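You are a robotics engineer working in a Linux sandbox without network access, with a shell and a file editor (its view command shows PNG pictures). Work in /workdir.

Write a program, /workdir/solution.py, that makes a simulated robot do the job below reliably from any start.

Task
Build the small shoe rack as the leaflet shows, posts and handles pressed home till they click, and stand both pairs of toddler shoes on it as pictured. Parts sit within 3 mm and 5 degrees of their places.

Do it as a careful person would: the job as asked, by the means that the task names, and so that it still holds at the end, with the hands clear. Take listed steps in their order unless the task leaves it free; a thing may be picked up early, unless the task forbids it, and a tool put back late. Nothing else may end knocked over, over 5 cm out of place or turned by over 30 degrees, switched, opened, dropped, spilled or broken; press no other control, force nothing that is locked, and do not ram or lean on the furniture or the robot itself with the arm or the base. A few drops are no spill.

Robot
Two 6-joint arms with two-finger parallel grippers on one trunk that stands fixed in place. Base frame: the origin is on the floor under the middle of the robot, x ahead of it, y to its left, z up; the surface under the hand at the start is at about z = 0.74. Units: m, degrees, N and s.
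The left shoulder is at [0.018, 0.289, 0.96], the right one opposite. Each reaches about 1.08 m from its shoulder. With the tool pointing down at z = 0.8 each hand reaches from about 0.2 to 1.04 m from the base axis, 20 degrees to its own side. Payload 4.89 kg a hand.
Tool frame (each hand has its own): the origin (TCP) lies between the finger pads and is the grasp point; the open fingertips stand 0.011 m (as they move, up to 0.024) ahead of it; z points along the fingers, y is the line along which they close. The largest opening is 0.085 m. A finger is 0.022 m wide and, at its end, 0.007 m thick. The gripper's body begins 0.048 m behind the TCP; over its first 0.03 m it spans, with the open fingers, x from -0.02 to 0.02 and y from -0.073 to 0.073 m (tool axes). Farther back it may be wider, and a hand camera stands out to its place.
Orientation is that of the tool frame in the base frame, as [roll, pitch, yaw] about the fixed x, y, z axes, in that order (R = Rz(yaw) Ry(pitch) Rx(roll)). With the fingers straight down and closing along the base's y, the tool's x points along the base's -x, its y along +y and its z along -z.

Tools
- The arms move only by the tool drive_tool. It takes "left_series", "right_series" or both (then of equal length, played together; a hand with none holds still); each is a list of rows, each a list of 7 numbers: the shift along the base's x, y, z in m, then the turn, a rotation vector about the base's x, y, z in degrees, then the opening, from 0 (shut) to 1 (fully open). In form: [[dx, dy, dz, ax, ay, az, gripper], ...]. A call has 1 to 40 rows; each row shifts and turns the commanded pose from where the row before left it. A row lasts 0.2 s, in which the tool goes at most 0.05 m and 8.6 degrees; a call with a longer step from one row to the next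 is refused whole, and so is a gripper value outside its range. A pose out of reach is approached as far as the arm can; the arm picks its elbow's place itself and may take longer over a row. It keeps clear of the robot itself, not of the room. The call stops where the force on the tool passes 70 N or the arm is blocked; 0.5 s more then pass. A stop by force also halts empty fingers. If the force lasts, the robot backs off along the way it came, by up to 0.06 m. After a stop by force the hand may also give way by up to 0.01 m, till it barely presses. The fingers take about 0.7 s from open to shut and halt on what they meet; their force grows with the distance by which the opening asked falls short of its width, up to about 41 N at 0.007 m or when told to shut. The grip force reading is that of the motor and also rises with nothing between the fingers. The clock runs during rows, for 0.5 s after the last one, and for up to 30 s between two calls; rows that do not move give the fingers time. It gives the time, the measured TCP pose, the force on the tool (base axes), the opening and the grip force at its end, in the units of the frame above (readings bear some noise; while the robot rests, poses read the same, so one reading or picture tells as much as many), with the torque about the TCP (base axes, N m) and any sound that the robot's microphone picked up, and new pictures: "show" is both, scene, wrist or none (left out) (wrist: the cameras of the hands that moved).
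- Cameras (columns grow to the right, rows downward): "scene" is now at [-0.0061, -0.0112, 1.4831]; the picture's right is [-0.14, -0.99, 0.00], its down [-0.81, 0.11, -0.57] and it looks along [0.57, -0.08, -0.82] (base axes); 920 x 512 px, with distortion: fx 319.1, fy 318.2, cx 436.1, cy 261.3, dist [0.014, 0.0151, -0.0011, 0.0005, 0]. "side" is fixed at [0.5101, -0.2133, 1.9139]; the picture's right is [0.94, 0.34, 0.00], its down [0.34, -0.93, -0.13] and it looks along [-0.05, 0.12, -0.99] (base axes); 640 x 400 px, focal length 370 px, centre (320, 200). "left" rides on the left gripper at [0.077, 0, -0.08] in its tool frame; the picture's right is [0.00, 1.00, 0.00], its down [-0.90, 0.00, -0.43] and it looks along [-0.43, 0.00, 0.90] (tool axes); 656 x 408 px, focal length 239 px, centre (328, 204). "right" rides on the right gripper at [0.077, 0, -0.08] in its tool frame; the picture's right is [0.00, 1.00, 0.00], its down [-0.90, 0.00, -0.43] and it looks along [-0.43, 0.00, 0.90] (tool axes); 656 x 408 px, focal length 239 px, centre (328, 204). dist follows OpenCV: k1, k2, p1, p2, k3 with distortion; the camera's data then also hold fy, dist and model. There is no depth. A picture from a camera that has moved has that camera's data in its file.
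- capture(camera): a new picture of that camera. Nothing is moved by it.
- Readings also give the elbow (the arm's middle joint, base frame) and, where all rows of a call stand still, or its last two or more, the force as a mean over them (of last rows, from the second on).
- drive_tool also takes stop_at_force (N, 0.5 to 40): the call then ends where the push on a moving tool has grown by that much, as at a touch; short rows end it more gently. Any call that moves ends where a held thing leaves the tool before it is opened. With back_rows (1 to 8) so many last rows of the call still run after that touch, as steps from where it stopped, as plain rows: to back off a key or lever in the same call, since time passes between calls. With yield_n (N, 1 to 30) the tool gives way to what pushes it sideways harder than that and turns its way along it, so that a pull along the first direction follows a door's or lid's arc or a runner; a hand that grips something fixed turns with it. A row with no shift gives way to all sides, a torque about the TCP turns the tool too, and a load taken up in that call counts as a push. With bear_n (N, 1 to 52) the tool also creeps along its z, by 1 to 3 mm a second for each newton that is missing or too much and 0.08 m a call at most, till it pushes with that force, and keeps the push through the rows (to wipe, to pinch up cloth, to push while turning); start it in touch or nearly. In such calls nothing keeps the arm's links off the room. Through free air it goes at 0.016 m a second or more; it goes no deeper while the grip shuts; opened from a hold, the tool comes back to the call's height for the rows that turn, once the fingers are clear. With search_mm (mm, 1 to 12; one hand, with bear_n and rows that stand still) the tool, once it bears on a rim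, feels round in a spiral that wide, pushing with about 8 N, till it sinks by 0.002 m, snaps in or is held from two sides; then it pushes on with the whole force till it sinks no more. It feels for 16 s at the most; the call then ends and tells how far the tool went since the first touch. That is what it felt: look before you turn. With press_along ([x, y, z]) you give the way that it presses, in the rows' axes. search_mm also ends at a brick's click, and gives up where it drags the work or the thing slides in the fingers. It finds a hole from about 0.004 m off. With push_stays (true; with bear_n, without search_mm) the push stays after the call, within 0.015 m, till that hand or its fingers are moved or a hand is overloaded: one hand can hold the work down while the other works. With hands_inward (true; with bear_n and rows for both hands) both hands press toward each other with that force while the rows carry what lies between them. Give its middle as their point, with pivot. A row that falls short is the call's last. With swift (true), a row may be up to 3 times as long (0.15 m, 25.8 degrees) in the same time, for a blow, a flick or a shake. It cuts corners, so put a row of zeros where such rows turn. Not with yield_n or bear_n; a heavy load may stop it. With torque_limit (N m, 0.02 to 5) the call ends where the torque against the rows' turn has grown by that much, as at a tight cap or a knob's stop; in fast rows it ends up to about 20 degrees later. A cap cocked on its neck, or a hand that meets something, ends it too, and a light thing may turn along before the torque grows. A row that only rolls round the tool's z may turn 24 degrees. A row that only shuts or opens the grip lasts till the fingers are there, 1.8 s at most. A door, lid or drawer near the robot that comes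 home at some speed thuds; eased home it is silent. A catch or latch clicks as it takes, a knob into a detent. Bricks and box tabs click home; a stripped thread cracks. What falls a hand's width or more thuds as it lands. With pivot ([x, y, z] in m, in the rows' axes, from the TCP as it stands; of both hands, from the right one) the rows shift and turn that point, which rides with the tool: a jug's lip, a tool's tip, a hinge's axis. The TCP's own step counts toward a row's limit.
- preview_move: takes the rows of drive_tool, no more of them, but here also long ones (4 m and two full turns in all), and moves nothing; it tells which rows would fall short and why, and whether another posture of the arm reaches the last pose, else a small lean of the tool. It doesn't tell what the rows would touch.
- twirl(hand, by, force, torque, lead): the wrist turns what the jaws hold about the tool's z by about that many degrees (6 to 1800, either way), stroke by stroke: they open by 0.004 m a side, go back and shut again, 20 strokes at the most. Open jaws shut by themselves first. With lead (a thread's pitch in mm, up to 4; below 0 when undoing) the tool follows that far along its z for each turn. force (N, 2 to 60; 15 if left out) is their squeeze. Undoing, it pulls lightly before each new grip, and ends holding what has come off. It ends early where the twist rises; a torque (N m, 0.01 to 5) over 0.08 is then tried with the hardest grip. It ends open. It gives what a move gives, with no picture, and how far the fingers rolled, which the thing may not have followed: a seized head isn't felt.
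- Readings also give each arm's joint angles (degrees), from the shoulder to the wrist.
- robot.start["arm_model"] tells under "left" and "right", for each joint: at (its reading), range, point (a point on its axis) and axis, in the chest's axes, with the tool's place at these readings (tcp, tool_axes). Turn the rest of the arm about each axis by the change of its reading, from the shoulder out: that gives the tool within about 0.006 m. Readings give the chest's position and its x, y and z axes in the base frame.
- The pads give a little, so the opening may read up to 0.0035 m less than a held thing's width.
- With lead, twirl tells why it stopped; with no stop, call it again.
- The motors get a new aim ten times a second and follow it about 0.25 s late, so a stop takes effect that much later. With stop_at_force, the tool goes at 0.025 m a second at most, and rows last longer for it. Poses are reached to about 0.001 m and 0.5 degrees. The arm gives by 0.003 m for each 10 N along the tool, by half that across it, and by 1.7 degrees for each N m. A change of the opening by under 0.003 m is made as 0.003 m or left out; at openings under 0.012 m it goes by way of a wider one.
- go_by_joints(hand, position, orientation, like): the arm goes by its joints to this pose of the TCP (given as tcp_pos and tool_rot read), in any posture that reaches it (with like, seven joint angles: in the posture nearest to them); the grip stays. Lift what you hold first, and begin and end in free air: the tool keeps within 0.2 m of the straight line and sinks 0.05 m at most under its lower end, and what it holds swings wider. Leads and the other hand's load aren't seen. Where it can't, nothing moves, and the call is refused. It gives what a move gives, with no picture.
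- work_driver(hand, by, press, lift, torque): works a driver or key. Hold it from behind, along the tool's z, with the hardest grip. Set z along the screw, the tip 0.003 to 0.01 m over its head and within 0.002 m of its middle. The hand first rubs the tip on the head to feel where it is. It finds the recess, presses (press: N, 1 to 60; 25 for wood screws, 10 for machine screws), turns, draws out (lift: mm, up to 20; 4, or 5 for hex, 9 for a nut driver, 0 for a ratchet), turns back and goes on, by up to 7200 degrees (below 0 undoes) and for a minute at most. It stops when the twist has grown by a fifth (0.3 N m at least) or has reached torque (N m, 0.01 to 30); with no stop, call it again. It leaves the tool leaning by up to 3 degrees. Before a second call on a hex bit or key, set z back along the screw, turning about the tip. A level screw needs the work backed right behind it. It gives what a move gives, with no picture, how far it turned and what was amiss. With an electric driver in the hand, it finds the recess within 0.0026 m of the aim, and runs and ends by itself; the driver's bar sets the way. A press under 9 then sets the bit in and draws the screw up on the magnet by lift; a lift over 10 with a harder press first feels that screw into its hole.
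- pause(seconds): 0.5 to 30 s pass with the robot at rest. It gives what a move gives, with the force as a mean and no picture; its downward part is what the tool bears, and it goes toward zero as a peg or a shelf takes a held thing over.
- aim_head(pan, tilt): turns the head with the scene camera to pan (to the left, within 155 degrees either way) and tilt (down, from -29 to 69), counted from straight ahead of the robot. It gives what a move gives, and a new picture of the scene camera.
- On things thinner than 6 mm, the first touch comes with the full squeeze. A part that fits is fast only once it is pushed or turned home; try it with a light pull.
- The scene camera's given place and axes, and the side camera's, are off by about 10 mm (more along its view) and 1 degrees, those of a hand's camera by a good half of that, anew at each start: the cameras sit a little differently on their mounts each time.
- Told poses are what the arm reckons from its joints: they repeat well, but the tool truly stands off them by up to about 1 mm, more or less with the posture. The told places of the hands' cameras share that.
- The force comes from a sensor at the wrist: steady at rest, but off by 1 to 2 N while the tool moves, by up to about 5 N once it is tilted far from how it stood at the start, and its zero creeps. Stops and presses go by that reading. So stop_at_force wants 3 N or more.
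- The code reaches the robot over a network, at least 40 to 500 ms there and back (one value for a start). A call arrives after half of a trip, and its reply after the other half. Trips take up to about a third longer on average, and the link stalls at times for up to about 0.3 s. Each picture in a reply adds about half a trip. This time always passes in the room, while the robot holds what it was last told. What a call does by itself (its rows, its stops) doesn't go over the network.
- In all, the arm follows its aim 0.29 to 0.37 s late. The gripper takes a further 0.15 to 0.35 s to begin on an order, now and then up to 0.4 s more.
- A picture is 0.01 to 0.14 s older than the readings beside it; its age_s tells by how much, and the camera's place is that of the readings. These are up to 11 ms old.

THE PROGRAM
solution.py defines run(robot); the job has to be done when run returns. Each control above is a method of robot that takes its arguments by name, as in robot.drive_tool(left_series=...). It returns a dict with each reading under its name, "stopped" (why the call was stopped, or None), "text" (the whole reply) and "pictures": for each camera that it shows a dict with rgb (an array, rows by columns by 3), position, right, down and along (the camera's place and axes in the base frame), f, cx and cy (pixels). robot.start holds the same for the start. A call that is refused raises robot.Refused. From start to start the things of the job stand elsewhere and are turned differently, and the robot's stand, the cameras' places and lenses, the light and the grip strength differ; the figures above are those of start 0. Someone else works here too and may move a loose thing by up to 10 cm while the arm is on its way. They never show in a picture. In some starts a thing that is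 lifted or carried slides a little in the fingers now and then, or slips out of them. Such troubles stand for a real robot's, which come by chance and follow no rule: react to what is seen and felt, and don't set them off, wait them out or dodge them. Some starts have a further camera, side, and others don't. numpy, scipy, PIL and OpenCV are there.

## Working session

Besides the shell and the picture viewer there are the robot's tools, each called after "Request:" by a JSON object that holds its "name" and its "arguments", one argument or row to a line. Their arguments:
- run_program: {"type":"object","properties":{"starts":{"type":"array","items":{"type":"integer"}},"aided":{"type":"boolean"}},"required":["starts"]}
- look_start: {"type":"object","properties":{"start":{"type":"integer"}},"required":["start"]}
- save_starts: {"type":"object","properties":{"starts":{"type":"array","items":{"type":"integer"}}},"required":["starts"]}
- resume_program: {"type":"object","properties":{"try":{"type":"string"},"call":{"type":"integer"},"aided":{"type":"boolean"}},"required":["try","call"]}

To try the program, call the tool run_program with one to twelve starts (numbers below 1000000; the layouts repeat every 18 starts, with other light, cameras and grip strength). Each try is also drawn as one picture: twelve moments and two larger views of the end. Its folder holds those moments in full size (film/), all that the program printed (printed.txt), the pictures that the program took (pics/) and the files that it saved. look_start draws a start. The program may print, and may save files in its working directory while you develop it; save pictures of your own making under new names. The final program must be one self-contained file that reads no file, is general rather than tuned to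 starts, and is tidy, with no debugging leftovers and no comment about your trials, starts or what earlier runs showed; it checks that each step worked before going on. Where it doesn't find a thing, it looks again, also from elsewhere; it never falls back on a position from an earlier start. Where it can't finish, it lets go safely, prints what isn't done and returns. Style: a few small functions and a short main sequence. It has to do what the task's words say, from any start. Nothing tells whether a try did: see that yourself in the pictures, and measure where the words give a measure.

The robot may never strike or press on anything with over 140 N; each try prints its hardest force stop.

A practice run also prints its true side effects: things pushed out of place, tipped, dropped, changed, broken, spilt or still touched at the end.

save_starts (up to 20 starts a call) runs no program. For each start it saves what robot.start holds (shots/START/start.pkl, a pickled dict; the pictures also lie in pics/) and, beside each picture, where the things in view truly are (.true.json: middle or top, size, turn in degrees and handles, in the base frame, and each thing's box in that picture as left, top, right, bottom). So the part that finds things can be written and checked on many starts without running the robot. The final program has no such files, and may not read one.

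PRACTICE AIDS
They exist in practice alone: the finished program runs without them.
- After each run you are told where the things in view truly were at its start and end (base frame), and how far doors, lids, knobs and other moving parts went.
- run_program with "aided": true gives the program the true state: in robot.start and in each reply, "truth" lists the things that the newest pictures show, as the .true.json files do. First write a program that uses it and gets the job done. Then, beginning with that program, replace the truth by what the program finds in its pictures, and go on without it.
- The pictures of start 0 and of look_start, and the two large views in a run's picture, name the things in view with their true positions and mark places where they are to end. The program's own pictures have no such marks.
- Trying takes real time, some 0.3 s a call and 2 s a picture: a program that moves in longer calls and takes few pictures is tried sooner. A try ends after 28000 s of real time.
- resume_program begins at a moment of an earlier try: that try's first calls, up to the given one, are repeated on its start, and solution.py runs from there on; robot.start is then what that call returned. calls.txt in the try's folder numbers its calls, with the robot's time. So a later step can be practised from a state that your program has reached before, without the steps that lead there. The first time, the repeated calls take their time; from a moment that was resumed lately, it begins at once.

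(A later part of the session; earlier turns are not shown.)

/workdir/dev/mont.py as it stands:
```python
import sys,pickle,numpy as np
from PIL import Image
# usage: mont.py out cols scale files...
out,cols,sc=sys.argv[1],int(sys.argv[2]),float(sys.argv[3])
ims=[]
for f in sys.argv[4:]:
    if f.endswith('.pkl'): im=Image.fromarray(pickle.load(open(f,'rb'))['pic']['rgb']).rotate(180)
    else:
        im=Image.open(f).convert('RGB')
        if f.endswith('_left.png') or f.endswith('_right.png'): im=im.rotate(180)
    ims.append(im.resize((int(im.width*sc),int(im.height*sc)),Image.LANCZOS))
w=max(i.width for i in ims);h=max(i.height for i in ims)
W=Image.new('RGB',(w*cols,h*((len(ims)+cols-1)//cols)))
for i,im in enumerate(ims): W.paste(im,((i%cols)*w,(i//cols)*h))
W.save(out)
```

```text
truly, at the start (base frame, m): bottom tier middle [0.635, 0.003, 0.767], turned -90.0 degrees; end rail middle [0.449, 0.117, 0.773], turned -90.0 degrees; end rail middle [0.448, 0.185, 0.773], turned -90.0 degrees; shelf rod middle [0.546, -0.249, 0.763], turned 0.0 degrees; shelf rod middle [0.547, -0.291, 0.763], turned 0.0 degrees; shelf rod middle [0.547, -0.333, 0.763], turned 0.0 degrees; shelf rod middle [0.547, -0.375, 0.763], turned 0.0 degrees; shelf rod middle [0.548, -0.417, 0.763], turned 0.0 degrees; left pink toddler shoe middle [0.633, 0.278, 0.783], turned 4.0 degrees; right pink toddler shoe middle [0.464, 0.462, 0.782], turned 74.0 degrees; left teal toddler shoe middle [0.6, 0.412, 0.783], turned 86.0 degrees; right teal toddler shoe middle [0.424, 0.294, 0.783], turned 134.0 degrees; rack post middle [0.408, 0.037, 0.812], turned -90.0 degrees; rack post middle [0.48, 0.038, 0.812], turned -90.0 degrees; rack post middle [0.409, -0.035, 0.812], turned -90.0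 degrees; rack post middle [0.481, -0.034, 0.812], turned -90.0 degrees
truly, at the end (base frame, m): bottom tier middle [0.635, 0.003, 0.767], turned -90.0 degrees; end rail middle [0.653, -0.167, 0.852], turned -29.0 degrees; end rail middle [0.634, 0.168, 0.89], turned -89.0 degrees; shelf rod middle [0.546, -0.249, 0.763], turned 0.0 degrees; shelf rod middle [0.547, -0.291, 0.763], turned 0.0 degrees; shelf rod middle [0.547, -0.333, 0.763], turned 0.0 degrees; shelf rod middle [0.547, -0.375, 0.763], turned 0.0 degrees; shelf rod middle [0.548, -0.417, 0.763], turned 0.0 degrees; left pink toddler shoe middle [0.633, 0.278, 0.783], turned 4.0 degrees; right pink toddler shoe middle [0.461, 0.474, 0.779], turned 85.0 degrees; left teal toddler shoe middle [0.6, 0.412, 0.783], turned 86.0 degrees; right teal toddler shoe middle [0.424, 0.294, 0.783], turned 134.0 degrees; rack post middle [0.694, 0.168, 0.824], turned -90.0 degrees; rack post middle [0.574, 0.168, 0.824], turned -90.0 degrees; rack post middle [0.696, -0.162, 0.824], turned -90.0 degrees; rack post middle [0.576, -0.162, 0.824], turned -90.0 degrees
grip [0.4079, 0.0373, 0.8677] 0.3 0.0161 27.6 62.9 []
carry [0.6546, 0.143, 0.9898] -0.7 0.0161 27.7 66.0 []
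  inhand [-0.3044 -0.1906 54.8003] 1
touch [0.695, 0.1681, 0.881] 1.3 0.0161 27.4 70.7 []
press [0.6943, 0.1686, 0.8764] 17.2 0.0161 27.6 72.6 ['heard: snap']
grip [0.409, -0.0347, 0.8683] 0.0 0.0161 27.3 84.6 []
carry [0.6554, -0.1376, 0.9898] -0.6 0.0161 27.8 87.7 []
  inhand [ 0.3019 -0.1085 55.8019] 0
touch [0.6951, -0.1618, 0.8812] 0.9 0.0161 28.2 92.3 []
press [0.6954, -0.1616, 0.8748] 16.0 0.0161 28.1 94.3 ['heard: snap']
grip [0.4801, 0.0383, 0.8684] 0.1 0.0161 27.7 105.4 []
carry [0.535, 0.1433, 0.9904] -0.7 0.0161 28.3 107.9 []
  inhand [-0.9016 -0.2016 56.4021] 1
touch [0.5749, 0.168, 0.8815] 1.1 0.0161 27.6 112.6 []
press [0.5753, 0.1684, 0.8774] 18.3 0.0161 27.9 114.5 ['heard: snap']
grip [0.4812, -0.0343, 0.8683] 0.1 0.0161 28.0 125.8 []
carry [0.5348, -0.1372, 0.9902] -0.7 0.0161 27.7 128.3 []
  inhand [ 0.7037  0.2963 55.2009] 0
touch [0.5756, -0.1621, 0.8817] 1.3 0.0161 27.6 133.0 []
press [0.5756, -0.1621, 0.874] 15.4 0.0161 27.9 134.9 ['heard: snap']
grip [0.4492, 0.1169, 0.786] 0.3 0.026 27.9 152.3 []
carry [0.6354, -0.1039, 0.9795] -0.7 0.026 27.8 156.0 []
  inhand [-29.6218  -0.1217  12.4481] 1 -89.0
touch [0.6358, -0.1625, 0.9136] -0.7 0.026 28.5 160.3 []
grip [0.4485, 0.1839, 0.7862] 0.5 0.026 28.1 173.9 []
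carry [0.6345, 0.1105, 0.9797] -0.5 0.026 27.8 177.2 []
  inhand [ 0.4761  0.5    13.7009] 0 -90.0
touch [0.6347, 0.1678, 0.9203] 0.5 0.026 27.6 181.1 []

start 15: the program ran to its end; ended at 156 s after 103 calls; force stops 0; side effects: none; picture: runs/009_start15/film.png
truly, at the start (base frame, m): bottom tier middle [0.739, 0.05, 0.767], turned -89.0 degrees; end rail middle [0.553, 0.163, 0.773], turned -89.0 degrees; end rail middle [0.552, 0.231, 0.773], turned -89.0 degrees; shelf rod middle [0.652, -0.202, 0.763], turned 1.0 degrees; shelf rod middle [0.653, -0.244, 0.763], turned 1.0 degrees; shelf rod middle [0.653, -0.286, 0.763], turned 1.0 degrees; shelf rod middle [0.654, -0.328, 0.763], turned 1.0 degrees; shelf rod middle [0.654, -0.37, 0.763], turned 1.0 degrees; left pink toddler shoe middle [0.736, 0.325, 0.783], turned 5.0 degrees; right pink toddler shoe middle [0.493, 0.48, 0.783], turned 35.0 degrees; left teal toddler shoe middle [0.771, 0.516, 0.78], turned 88.0 degrees; right teal toddler shoe middle [0.56, 0.324, 0.783], turned 8.0 degrees; rack post middle [0.513, 0.084, 0.812], turned -89.0 degrees; rack post middle [0.585, 0.085, 0.812], turned -89.0 degrees; rack post middle [0.513, 0.012, 0.812], turned -89.0 degrees; rack post middle [0.585, 0.013, 0.812], turned -89.0 degrees
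truly, at the end (base frame, m): bottom tier middle [0.739, 0.05, 0.767], turned -89.0 degrees; end rail middle [0.741, -0.114, 0.89], turned -89.0 degrees; end rail middle [0.711, 0.184, 0.789], turned 8.0 degrees; shelf rod middle [0.652, -0.202, 0.763], turned 1.0 degrees; shelf rod middle [0.653, -0.244, 0.763], turned 1.0 degrees; shelf rod middle [0.653, -0.286, 0.763], turned 1.0 degrees; shelf rod middle [0.654, -0.328, 0.763], turned 1.0 degrees; shelf rod middle [0.654, -0.37, 0.763], turned 1.0 degrees; left pink toddler shoe middle [0.736, 0.325, 0.783], turned 5.0 degrees; right pink toddler shoe middle [0.493, 0.48, 0.783], turned 35.0 degrees; left teal toddler shoe middle [0.77, 0.529, 0.778], turned 89.0 degrees; right teal toddler shoe middle [0.56, 0.324, 0.783], turned 8.0 degrees; rack post middle [0.801, -0.114, 0.824], turned -89.0 degrees; rack post middle [0.681, -0.115, 0.824], turned -89.0 degrees; rack post middle [0.716, 0.096, 0.758], turned 1.0 degrees; rack post middle [0.677, 0.215, 0.824], turned -89.0 degrees
grip [0.513, 0.012, 0.8686] 0.4 0.016 23.3 50.8 []
carry [0.7199, 0.1641, 0.9903] -0.7 0.016 23.5 53.6 []
  inhand [-1.0051  0.705  55.3046] 0
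touch [0.7259, 0.1679, 0.9789] -0.1 0.016 23.8 56.2 []
grip [0.5132, 0.0843, 0.8684] 0.6 0.016 23.9 65.1 []
carry [0.7625, -0.0898, 0.9897] -0.4 0.016 24.1 68.2 []
  inhand [ 0.4031 -0.0047 55.7011] 0
touch [0.8014, -0.1138, 0.8813] 1.0 0.016 23.5 72.4 []
press [0.8024, -0.1138, 0.8763] 17.9 0.016 24.2 74.1 ['heard: snap']
grip [0.5855, 0.013, 0.8683] 0.8 0.016 24.1 83.8 []
carry [0.6358, 0.1889, 0.9902] -0.2 0.016 24.4 86.3 []
  inhand [ 0.7021  0.0005 56.2014] 0
touch [0.6768, 0.2143, 0.8814] 1.4 0.016 23.5 90.7 []
press [0.6772, 0.2144, 0.8796] 22.0 0.016 24.4 92.4 ['heard: snap']
grip [0.5858, 0.0847, 0.8684] 0.9 0.016 23.5 102.1 []
carry [0.6411, -0.0911, 0.9899] 0.0 0.016 23.9 104.7 []
  inhand [ 1.1002  0.0005 55.9001] 0
touch [0.682, -0.116, 0.8818] 1.0 0.016 23.5 108.9 []
press [0.6828, -0.1157, 0.8759] 18.3 0.016 23.3 110.6 ['heard: snap']
grip [0.5524, 0.1631, 0.786] 0.7 0.0261 24.4 126.2 []
carry [0.7416, -0.0581, 0.9797] -0.7 0.0261 23.8 129.7 []
  inhand [-0.3763  0.0993 13.7007] 0 -90.0
touch [0.7415, -0.1147, 0.9203] -0.8 0.0261 23.8 133.2 []
grip [0.553, 0.2312, 0.7851] 0.9 0.0257 24.1 145.7 []
carry [0.7363, 0.1572, 0.9798] 0.1 0.0257 23.8 148.8 []
  inhand [ 1.2791 -0.2023 11.8023] 0 -90.0
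touch [0.7363, 0.2154, 0.9202] -0.1 0.0257 23.7 152.3 []

start 17: the program ran to its end; ended at 185 s after 103 calls; force stops 0; side effects: none; picture: runs/009_start17/film.png
truly, at the start (base frame, m): bottom tier middle [0.587, 0.098, 0.767], turned -91.0 degrees; end rail middle [0.323, 0.124, 0.773], turned -179.0 degrees; end rail middle [0.405, 0.284, 0.773], turned -91.0 degrees; shelf rod middle [0.493, -0.151, 0.763], turned -1.0 degrees; shelf rod middle [0.492, -0.193, 0.763], turned -1.0 degrees; shelf rod middle [0.491, -0.235, 0.763], turned -1.0 degrees; shelf rod middle [0.49, -0.277, 0.763], turned -1.0 degrees; shelf rod middle [0.49, -0.319, 0.763], turned -1.0 degrees; left pink toddler shoe middle [0.61, 0.378, 0.783], turned -5.0 degrees; right pink toddler shoe middle [0.422, 0.568, 0.78], turned 90.0 degrees; left teal toddler shoe middle [0.621, 0.489, 0.783], turned 143.0 degrees; right teal toddler shoe middle [0.417, 0.377, 0.783], turned 6.0 degrees; rack post middle [0.362, 0.138, 0.812], turned -91.0 degrees; rack post middle [0.434, 0.137, 0.812], turned -91.0 degrees; rack post middle [0.36, 0.066, 0.812], turned -91.0 degrees; rack post middle [0.432, 0.065, 0.812], turned -91.0 degrees
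truly, at the end (base frame, m): bottom tier middle [0.587, 0.098, 0.767], turned -91.0 degrees; end rail middle [0.584, -0.067, 0.89], turned -91.0 degrees; end rail middle [0.591, 0.263, 0.886], turned -91.0 degrees; shelf rod middle [0.493, -0.151, 0.763], turned -1.0 degrees; shelf rod middle [0.492, -0.193, 0.763], turned -1.0 degrees; shelf rod middle [0.491, -0.235, 0.763], turned -1.0 degrees; shelf rod middle [0.49, -0.277, 0.763], turned -1.0 degrees; shelf rod middle [0.49, -0.319, 0.763], turned -1.0 degrees; left pink toddler shoe middle [0.61, 0.378, 0.783], turned -5.0 degrees; right pink toddler shoe middle [0.422, 0.583, 0.778], turned 90.0 degrees; left teal toddler shoe middle [0.621, 0.489, 0.783], turned 143.0 degrees; right teal toddler shoe middle [0.417, 0.377, 0.783], turned 6.0 degrees; rack post middle [0.644, -0.068, 0.824], turned -91.0 degrees; rack post middle [0.524, -0.066, 0.824], turned -92.0 degrees; rack post middle [0.695, 0.314, 0.756], turned -55.0 degrees; rack post middle [0.53, 0.264, 0.824], turned -92.0 degrees
grip [0.3602, 0.0661, 0.8683] 0.5 0.016 41.7 60.5 []
carry [0.6101, 0.2378, 0.9901] -0.5 0.016 41.5 63.8 []
  inhand [ 0.0993  0.2003 56.1   ] 0
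touch [0.6433, 0.2577, 0.9022] 0.7 0.016 41.6 70.4 []
grip [0.3614, 0.1383, 0.8685] 0.9 0.016 41.8 81.2 []
carry [0.6054, -0.0435, 0.9899] -0.1 0.016 41.9 84.5 []
  inhand [-0.6026 -0.3017 55.9014] 1
touch [0.6437, -0.0678, 0.8813] 1.8 0.016 41.6 89.1 []
press [0.6439, -0.0678, 0.88] 27.3 0.016 41.7 91.0 ['heard: snap']
grip [0.4315, 0.0653, 0.868] 0.5 0.016 42.0 101.9 []
carry [0.49, 0.2392, 0.9901] -0.3 0.016 42.1 104.5 []
  inhand [-0.9993 -0.2035 55.1   ] 0
touch [0.5301, 0.2639, 0.8811] 1.1 0.016 41.7 109.2 []
press [0.5294, 0.2643, 0.8799] 24.3 0.016 41.9 111.1 ['heard: snap']
grip [0.4347, 0.137, 0.8679] 0.1 0.016 41.9 121.8 []
carry [0.4837, -0.0413, 0.9902] -0.5 0.016 41.9 124.5 []
  inhand [ 0.7988 -0.4085 55.2016] 1
touch [0.5248, -0.066, 0.8813] 1.9 0.016 42.1 129.2 []
press [0.525, -0.0657, 0.8796] 29.4 0.016 41.5 131.0 ['heard: snap']
grip [0.3231, 0.1241, 0.7862] 0.4 0.0258 41.6 149.9 []
carry [0.5837, -0.0088, 0.9796] -0.6 0.0258 42.1 154.3 []
  inhand [-1.3241 -0.1265 13.5986] 1 -90.0
touch [0.5836, -0.0674, 0.9199] -0.7 0.0258 41.8 158.3 []
grip [0.4052, 0.2842, 0.7859] -0.2 0.0258 41.5 172.8 []
carry [0.5905, 0.2049, 0.9793] -0.9 0.0258 41.8 176.2 []
  inhand [-0.5236  0.1215 13.2989] 0 -90.0
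touch [0.5901, 0.2628, 0.9018] 0.2 0.0258 41.9 180.9 []
```

```bash
cd /workdir; python3 dev/mont.py v/a.png 4 0.7 runs/009_start{0,4,5,6,7,9,12,13,15,17}/left_s1.pkl runs/009_start11/post1_{c,lost}.pkl runs/009_start14/rail0_{a,c}.pkl runs/009_start0/rail0_c.pkl runs/009_start0/post2_c.pkl
```

```text
(no output)
```

View /workdir/v/a.png

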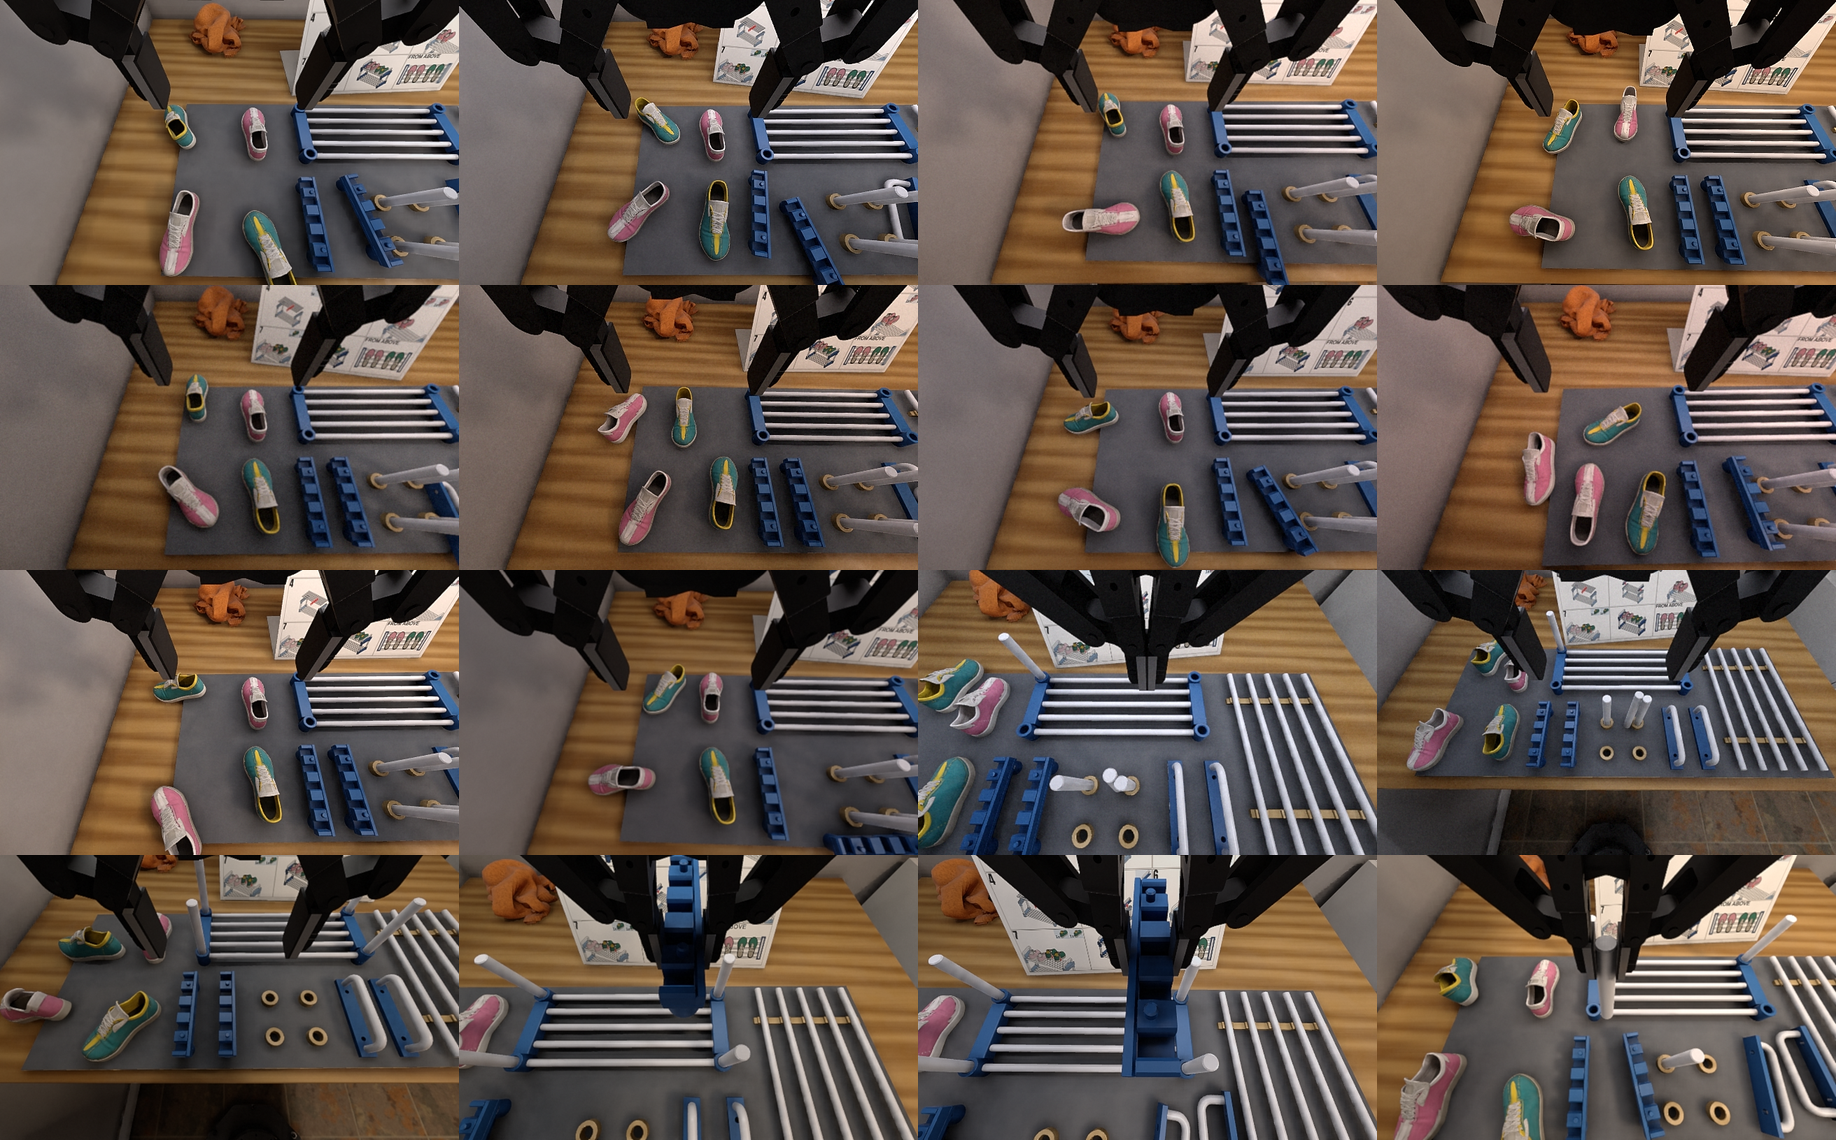

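```bash
cd /workdir && ls dev v runs | head -150 && cat dev/motion.py && cat dev/geo.py
```

```text
dev:
base.py
e1.py
e2.py
e3.py
e4.py
e5.py
e6.py
geo.py
m1.py
m2.py
m3.py
m4.py
m5.py
m6.py
m7.py
m8.py
m9.py
mont.py
motion.py
shoe.npy

runs:
002_start1
003_start0
004_start3
005_start10
005_start2
006_start2
007_start2
008_start3
009_start0
009_start11
009_start12
009_start13
009_start14
009_start15
009_start17
009_start4
009_start5
009_start6
009_start7
009_start9

v:
a.png
all.txt
b.png
c.png
cal_l.png
cal_r.png
g0.png
g1.png
g2.png
leaf_rect.png
import numpy as np, cv2, pickle
from scipy.spatial.transform import Rotation
np.set_printoptions(precision=4, suppress=True, linewidth=200)
inv, norm = np.linalg.inv, np.linalg.norm
def frame(x=0, y=0, z=0, rx=0, ry=0, rz=0):
    T = np.eye(4)
    T[:3, :3] = Rotation.from_euler('xyz', [rx, ry, rz], degrees=True).as_matrix()
    T[:3, 3] = x, y, z
    return T
def apply(T,P): return np.asarray(P)@T[:3,:3].T+T[:3,3]
def wrap(a): return (a+180)%360-180
def rotvec(R): return Rotation.from_matrix(R[:3,:3]).as_rotvec(degrees=True)
def turned(v): return Rotation.from_rotvec(v, degrees=True).as_matrix()
DOWN = frame(ry=180)
class Arm:
    def __init__(self, robot, name):
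        self.robot, self.name, self.side = robot, name, 1 if name == 'left' else -1
        self.base = np.array(robot.start['arm_model'][name]['point'][0][:2])
        self.opening = 0.085
        self.read(robot.start)
    def read(self, reply):
        self.reply = reply
        self.pose = frame(*reply[self.name + '_tcp_pos'], *reply[self.name + '_tool_rot'])
        self.width = reply[self.name + '_width']
    def azimuth(self, T):
        d = apply(T, (0, 0, -0.242))[:2] - self.base
        return np.degrees(np.arctan2(d[1], d[0]) + self.side * np.arcsin(0.134 / norm(d)))
    def coords(self, T):
        axis = np.cross((0, 0, -1), T[:3, 2])
        lean = axis / (norm(axis) + 1e-12) * np.degrees(np.arctan2(norm(axis), -T[2, 2]))
        yaw = rotvec(turned(-lean) @ (T @ DOWN)[:3, :3])[2]
        az = self.azimuth(T)
        return np.r_[T[:3, 3], lean, az + wrap(yaw - az)]
    def rows(self, goals, pace):
        rows, a = [], self.coords(self.pose)
        for goal in goals:
            b = self.coords(goal); d = b - a
            n = int(max(norm(d[:3]) / 0.048, (norm(d[3:6]) + abs(d[6])) / 8.4) / pace) + 1
            R = [turned(c[3:6]) @ turned((0, 0, c[6])) for c in np.linspace(a, b, n + 1)]
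            rows += [[*d[:3] / n, *rotvec(Q @ P.T)] for P, Q in zip(R, R[1:])]
            a = b
        return rows
    def drive(self, rows, **options):
        rows = np.c_[rows, np.full(len(rows), self.opening / 0.085)].tolist()
        for i in range(0, len(rows), 40):
            self.read(self.robot.drive_tool(**{self.name + '_series': rows[i:i + 40]}, **options))
            if self.reply['stopped']:
                if 'as much as was asked' not in self.reply['stopped']: print('STOP', self.reply['stopped'][:120])
                break
    def move(self, *goals, pace=1, still=2, **options):
        self.drive(self.rows(goals, pace) + [[0] * 6] * still, **options)
    def grip(self, opening):
        self.opening = opening
        self.drive([[0] * 6])
    def shot(self, name):
        r = self.robot.capture(camera=self.name)
        pickle.dump(dict(pic=r['pictures'][self.name], truth=r.get('truth'), hand=self.name, state={k: v for k, v in self.reply.items() if k != 'pictures'}), open(name + '.pkl', 'wb'))
        return r.get('truth')
def aim(target, dist, az, tilt):
    return frame(*target, rz=az) @ frame(ry=-tilt) @ frame(z=dist, ry=11.5) @ DOWN @ frame(-0.077, 0, 0.08)
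def down(x,y,z,yaw=0): return frame(x,y,z,rz=yaw)@DOWN
def up(T,h): return frame(z=h)@T
import numpy as np, cv2, pickle
from scipy.optimize import least_squares
from scipy.spatial import ConvexHull
from scipy.spatial.transform import Rotation
np.set_printoptions(precision=4, suppress=True, linewidth=200)
inv=np.linalg.inv
def frame(x=0,y=0,z=0,rx=0,ry=0,rz=0):
    T=np.eye(4); T[:3,3]=x,y,z; T[:3,:3]=Rotation.from_euler('xyz',[rx,ry,rz],degrees=True).as_matrix(); return T
def apply(T,P): return np.asarray(P)@T[:3,:3].T+T[:3,3]
class Piece:
    def __init__(s,colour,pts):
        s.colour=colour; s.pts=np.array(pts,float)/1000; s._pl=None
    @property
    def planes(s):
        if s._pl is None: s._pl=np.unique(ConvexHull(s.pts).equations.round(6),axis=0)
        return s._pl
def box(c,xs,ys,zs): return Piece(c,[(x,y,z) for x in xs for y in ys for z in zs])
def ring(c,u,v,r,n=24):
    a=np.arange(n)[:,None]*2*np.pi/n
    return np.array(c)+r*1.005*(np.cos(a)*u+np.sin(a)*v)
def tube(c,a,b,r):
    d=np.subtract(b,a); d=d/np.linalg.norm(d); u=np.cross(d,np.eye(3)[np.argmin(abs(d))]); u/=np.linalg.norm(u); v=np.cross(d,u)
    return Piece(c,np.vstack([ring(a,u,v,r),ring(b,u,v,r)]))
class View:
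    def __init__(s,pic,fix=None):
        s.rgb=pic['rgb'].astype(np.float32)
        T=np.eye(4); T[:3,:3]=Rotation.from_matrix(np.c_[pic['right'],pic['down'],pic['along']]).as_matrix(); T[:3,3]=pic['position']
        s.told=T; s.fix=np.eye(4) if fix is None else fix; s.f=pic['f']; s.c=np.array([pic['cx'],pic['cy']])-0.5
        r,g,b=s.rgb.transpose(2,0,1)
        s.feat=dict(blue=b-r,white=np.minimum(r,g),black=-(r+g+b)/3,pink=(r+b)/2-g,teal=g-r)
    @property
    def cam(s): return s.told@s.fix
    def px(s,P,cam=None):
        q=apply(inv(s.cam if cam is None else cam),P); return q[...,:2]/np.maximum(q[...,2:],1e-3)*s.f+s.c
    def rays(s,uv):
        return np.c_[(uv-s.c)/s.f,np.ones(len(uv))]@s.cam[:3,:3].T
def cast(view,things,uv):
    D=view.rays(uv); depth=np.full(len(uv),np.inf); who=np.full(len(uv),-1); col=np.full(len(uv),'',object)
    for k,(model,T) in enumerate(things):
        o=apply(inv(T),view.cam[:3,3]); d=D@T[:3,:3]
        for p in model:
            q=view.px(apply(T,p.pts)); i=np.flatnonzero(((uv>=q.min(0))&(uv<=q.max(0))).all(1))
            if not len(i): continue
            den=d[i]@p.planes[:,:3].T; t=-(p.planes[:,:3]@o+p.planes[:,3])/np.where(den==0,1e-12,den)
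            a=np.where(den<0,t,-np.inf).max(1); b=np.where(den>=0,t,np.inf).min(1)
            h=(a<b)&(a>0)&(a<depth[i]); depth[i[h]]=a[h]; who[i[h]]=k; col[i[h]]=p.colour
    return depth,who,col
def outline(view,things,k,colours,gap=3):
    model,T=things[k]; rec=[]
    for n,p in enumerate(model):
        if p.colour not in colours: continue
        W=apply(T,p.pts); z=apply(inv(view.cam),W)[:,2]
        if z.min()<0.02: continue
        q=view.px(W); h=cv2.convexHull(q.astype(np.float32),returnPoints=False)[:,0]; h2=np.roll(h,-1)
        L=np.linalg.norm(q[h2]-q[h],axis=1); cs=np.r_[0,np.cumsum(L)]
        s=np.arange(gap/2,cs[-1],gap); e=np.searchsorted(cs,s,'right')-1; f=(s-cs[e])/L[e]
        f=f*z[h[e]]/(f*z[h[e]]+(1-f)*z[h2[e]])
        t=(q[h2[e]]-q[h[e]])/L[e,None]; nr=np.c_[t[:,1],-t[:,0]]
        rec.append(np.c_[np.full(len(s),n),h[e],h2[e],f,nr])
    if not rec: return np.zeros((0,6))
    rec=np.vstack(rec); W=apply(T,points(model,rec)); uv=view.px(W); nr=rec[:,4:]
    z=apply(inv(view.cam),W)[:,2]
    c=np.array([model[int(n)].colour for n in rec[:,0]],object)
    d,w,cc=cast(view,things,np.vstack([uv-1*nr,uv+.3*nr,uv+2.5*nr])); d,w,cc=d.reshape(3,-1),w.reshape(3,-1),cc.reshape(3,-1)
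    ok=(w[0]==k)&(cc[0]==c)&(cc[1]!=c)&(cc[2]!=c)&(cc[2]!='any')&(d[1]>z)&(d[2]>z-.003)&(uv>4).all(1)&(uv<np.array(view.rgb.shape[1::-1])-5).all(1)
    return rec[ok]
def points(model,rec):
    off=np.cumsum([0]+[len(p.pts) for p in model]); V=np.vstack([p.pts for p in model]); o=off[rec[:,0].astype(int)]
    return V[o+rec[:,1].astype(int)]*(1-rec[:,3:4])+V[o+rec[:,2].astype(int)]*rec[:,3:4]
def match(view,things,k,colours,reach,gap=3,thr=4):
    model,T=things[k]; rec=outline(view,things,k,colours,gap)
    if not len(rec): return rec,np.zeros((0,2))
    uv=view.px(apply(T,points(model,rec))); nr=rec[:,4:]; s=np.arange(-reach-2,reach+2.1,.5)
    prof=np.zeros((len(rec),len(s)),np.float32); c=np.array([model[int(n)].colour for n in rec[:,0]])
    for col in set(c):
        i=c==col
        for o in(-1,0,1):
            m=(uv[i,None]+s[None,:,None]*nr[i,None]+o*np.c_[-nr[i,1],nr[i,0]][:,None]).astype(np.float32)
            prof[i]+=cv2.remap(view.feat[col],m,None,cv2.INTER_LINEAR,borderMode=cv2.BORDER_REPLICATE)/3
    g=prof[:,:-4]-prof[:,4:]; s=s[2:-2]
    j=np.argmax((g*np.exp(-.5*(s/reach)**2))[:,2:-2],1)+2; r=np.arange(len(g))
    for _ in range(2): j=np.clip(j+np.argmax(np.c_[g[r,j-1],g[r,j],g[r,j+1]],1)-1,1,len(s)-2)
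    a,b,cc=g[r,j-1],g[r,j],g[r,j+1]
    ok=(b>2*thr)&(b>=a)&(b>=cc); d=s[j]+.25*(a-cc)/np.minimum(a-2*b+cc,-1e-6)
    return rec[ok],(uv+d[:,None]*nr)[ok]
def solve(build,x0,views,targets,reaches=(8,5,3,2),prior=None,gap=3,verbose=True):
    """build(x)->(things(list or fn of view idx), cams list). targets: [(k,colours)]"""
    x=np.array(x0,float)
    for reach in reaches:
        things,cams=build(x); M=[]
        for n,(v,c) in enumerate(zip(views,cams)):
            v.fix=inv(v.told)@c
            th=things(n) if callable(things) else things
            for k,cols in targets:
                rec,uv=match(v,th,k,cols,reach,gap)
                if len(rec): M.append((n,k,rec,uv))
        def res(x):
            things,cams=build(x); out=[]
            for n,k,rec,uv in M:
                th=things(n) if callable(things) else things
                out.append(((views[n].px(apply(th[k][1],points(th[k][0],rec)),cams[n])-uv)*rec[:,4:]).sum(1))
            if prior is not None: out.append(prior(x))
            return np.concatenate(out)
        r=least_squares(res,x,loss='cauchy',f_scale=reach/5,diff_step=None,x_scale=1.0,max_nfev=12); x=r.x
        if verbose: print('reach',reach,'n',len(r.fun),'med',np.median(abs(r.fun)).round(3),x.round(2))
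    things,cams=build(x)
    for v,c in zip(views,cams): v.fix=inv(v.told)@c
    return x
def draw(view,things,sc=2,ks=None,crop=None,wire=False):
    im=cv2.resize(view.rgb.astype(np.uint8),None,fx=sc,fy=sc,interpolation=cv2.INTER_CUBIC)
    for k in (range(len(things)) if ks is None else ks):
        model,T=things[k]
        if wire:
            for p in model:
                q=(view.px(apply(T,p.pts))+.5)*sc-.5
                for a in q: cv2.circle(im,tuple(np.round(a*16).astype(int).tolist()),16,(255,255,0),-1,cv2.LINE_AA,4)
        rec=outline(view,things,k,set(p.colour for p in model),2)
        if not len(rec): continue
        for a in (view.px(apply(T,points(model,rec)))+.5)*sc-.5: cv2.circle(im,tuple(np.round(a*16).astype(int).tolist()),10,(255,40,0),-1,cv2.LINE_AA,4)
    return im
def load(f): return View(pickle.load(open(f,'rb'))['pic'])
def save(name,ims,cols=2,flip=True):
    ims=[i[::-1,::-1] if flip else i for i in ims]
    h=max(i.shape[0] for i in ims); w=max(i.shape[1] for i in ims)
    W=np.zeros((h*((len(ims)+cols-1)//cols),w*cols,3),np.uint8)
    for n,i in enumerate(ims): W[n//cols*h:n//cols*h+i.shape[0],n%cols*w:n%cols*w+i.shape[1]]=i
    cv2.imwrite(name,W[...,::-1])
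def mm(x,y,z,rx=0,ry=0,rz=0): return frame(x/1000,y/1000,z/1000,rx,ry,rz)
```

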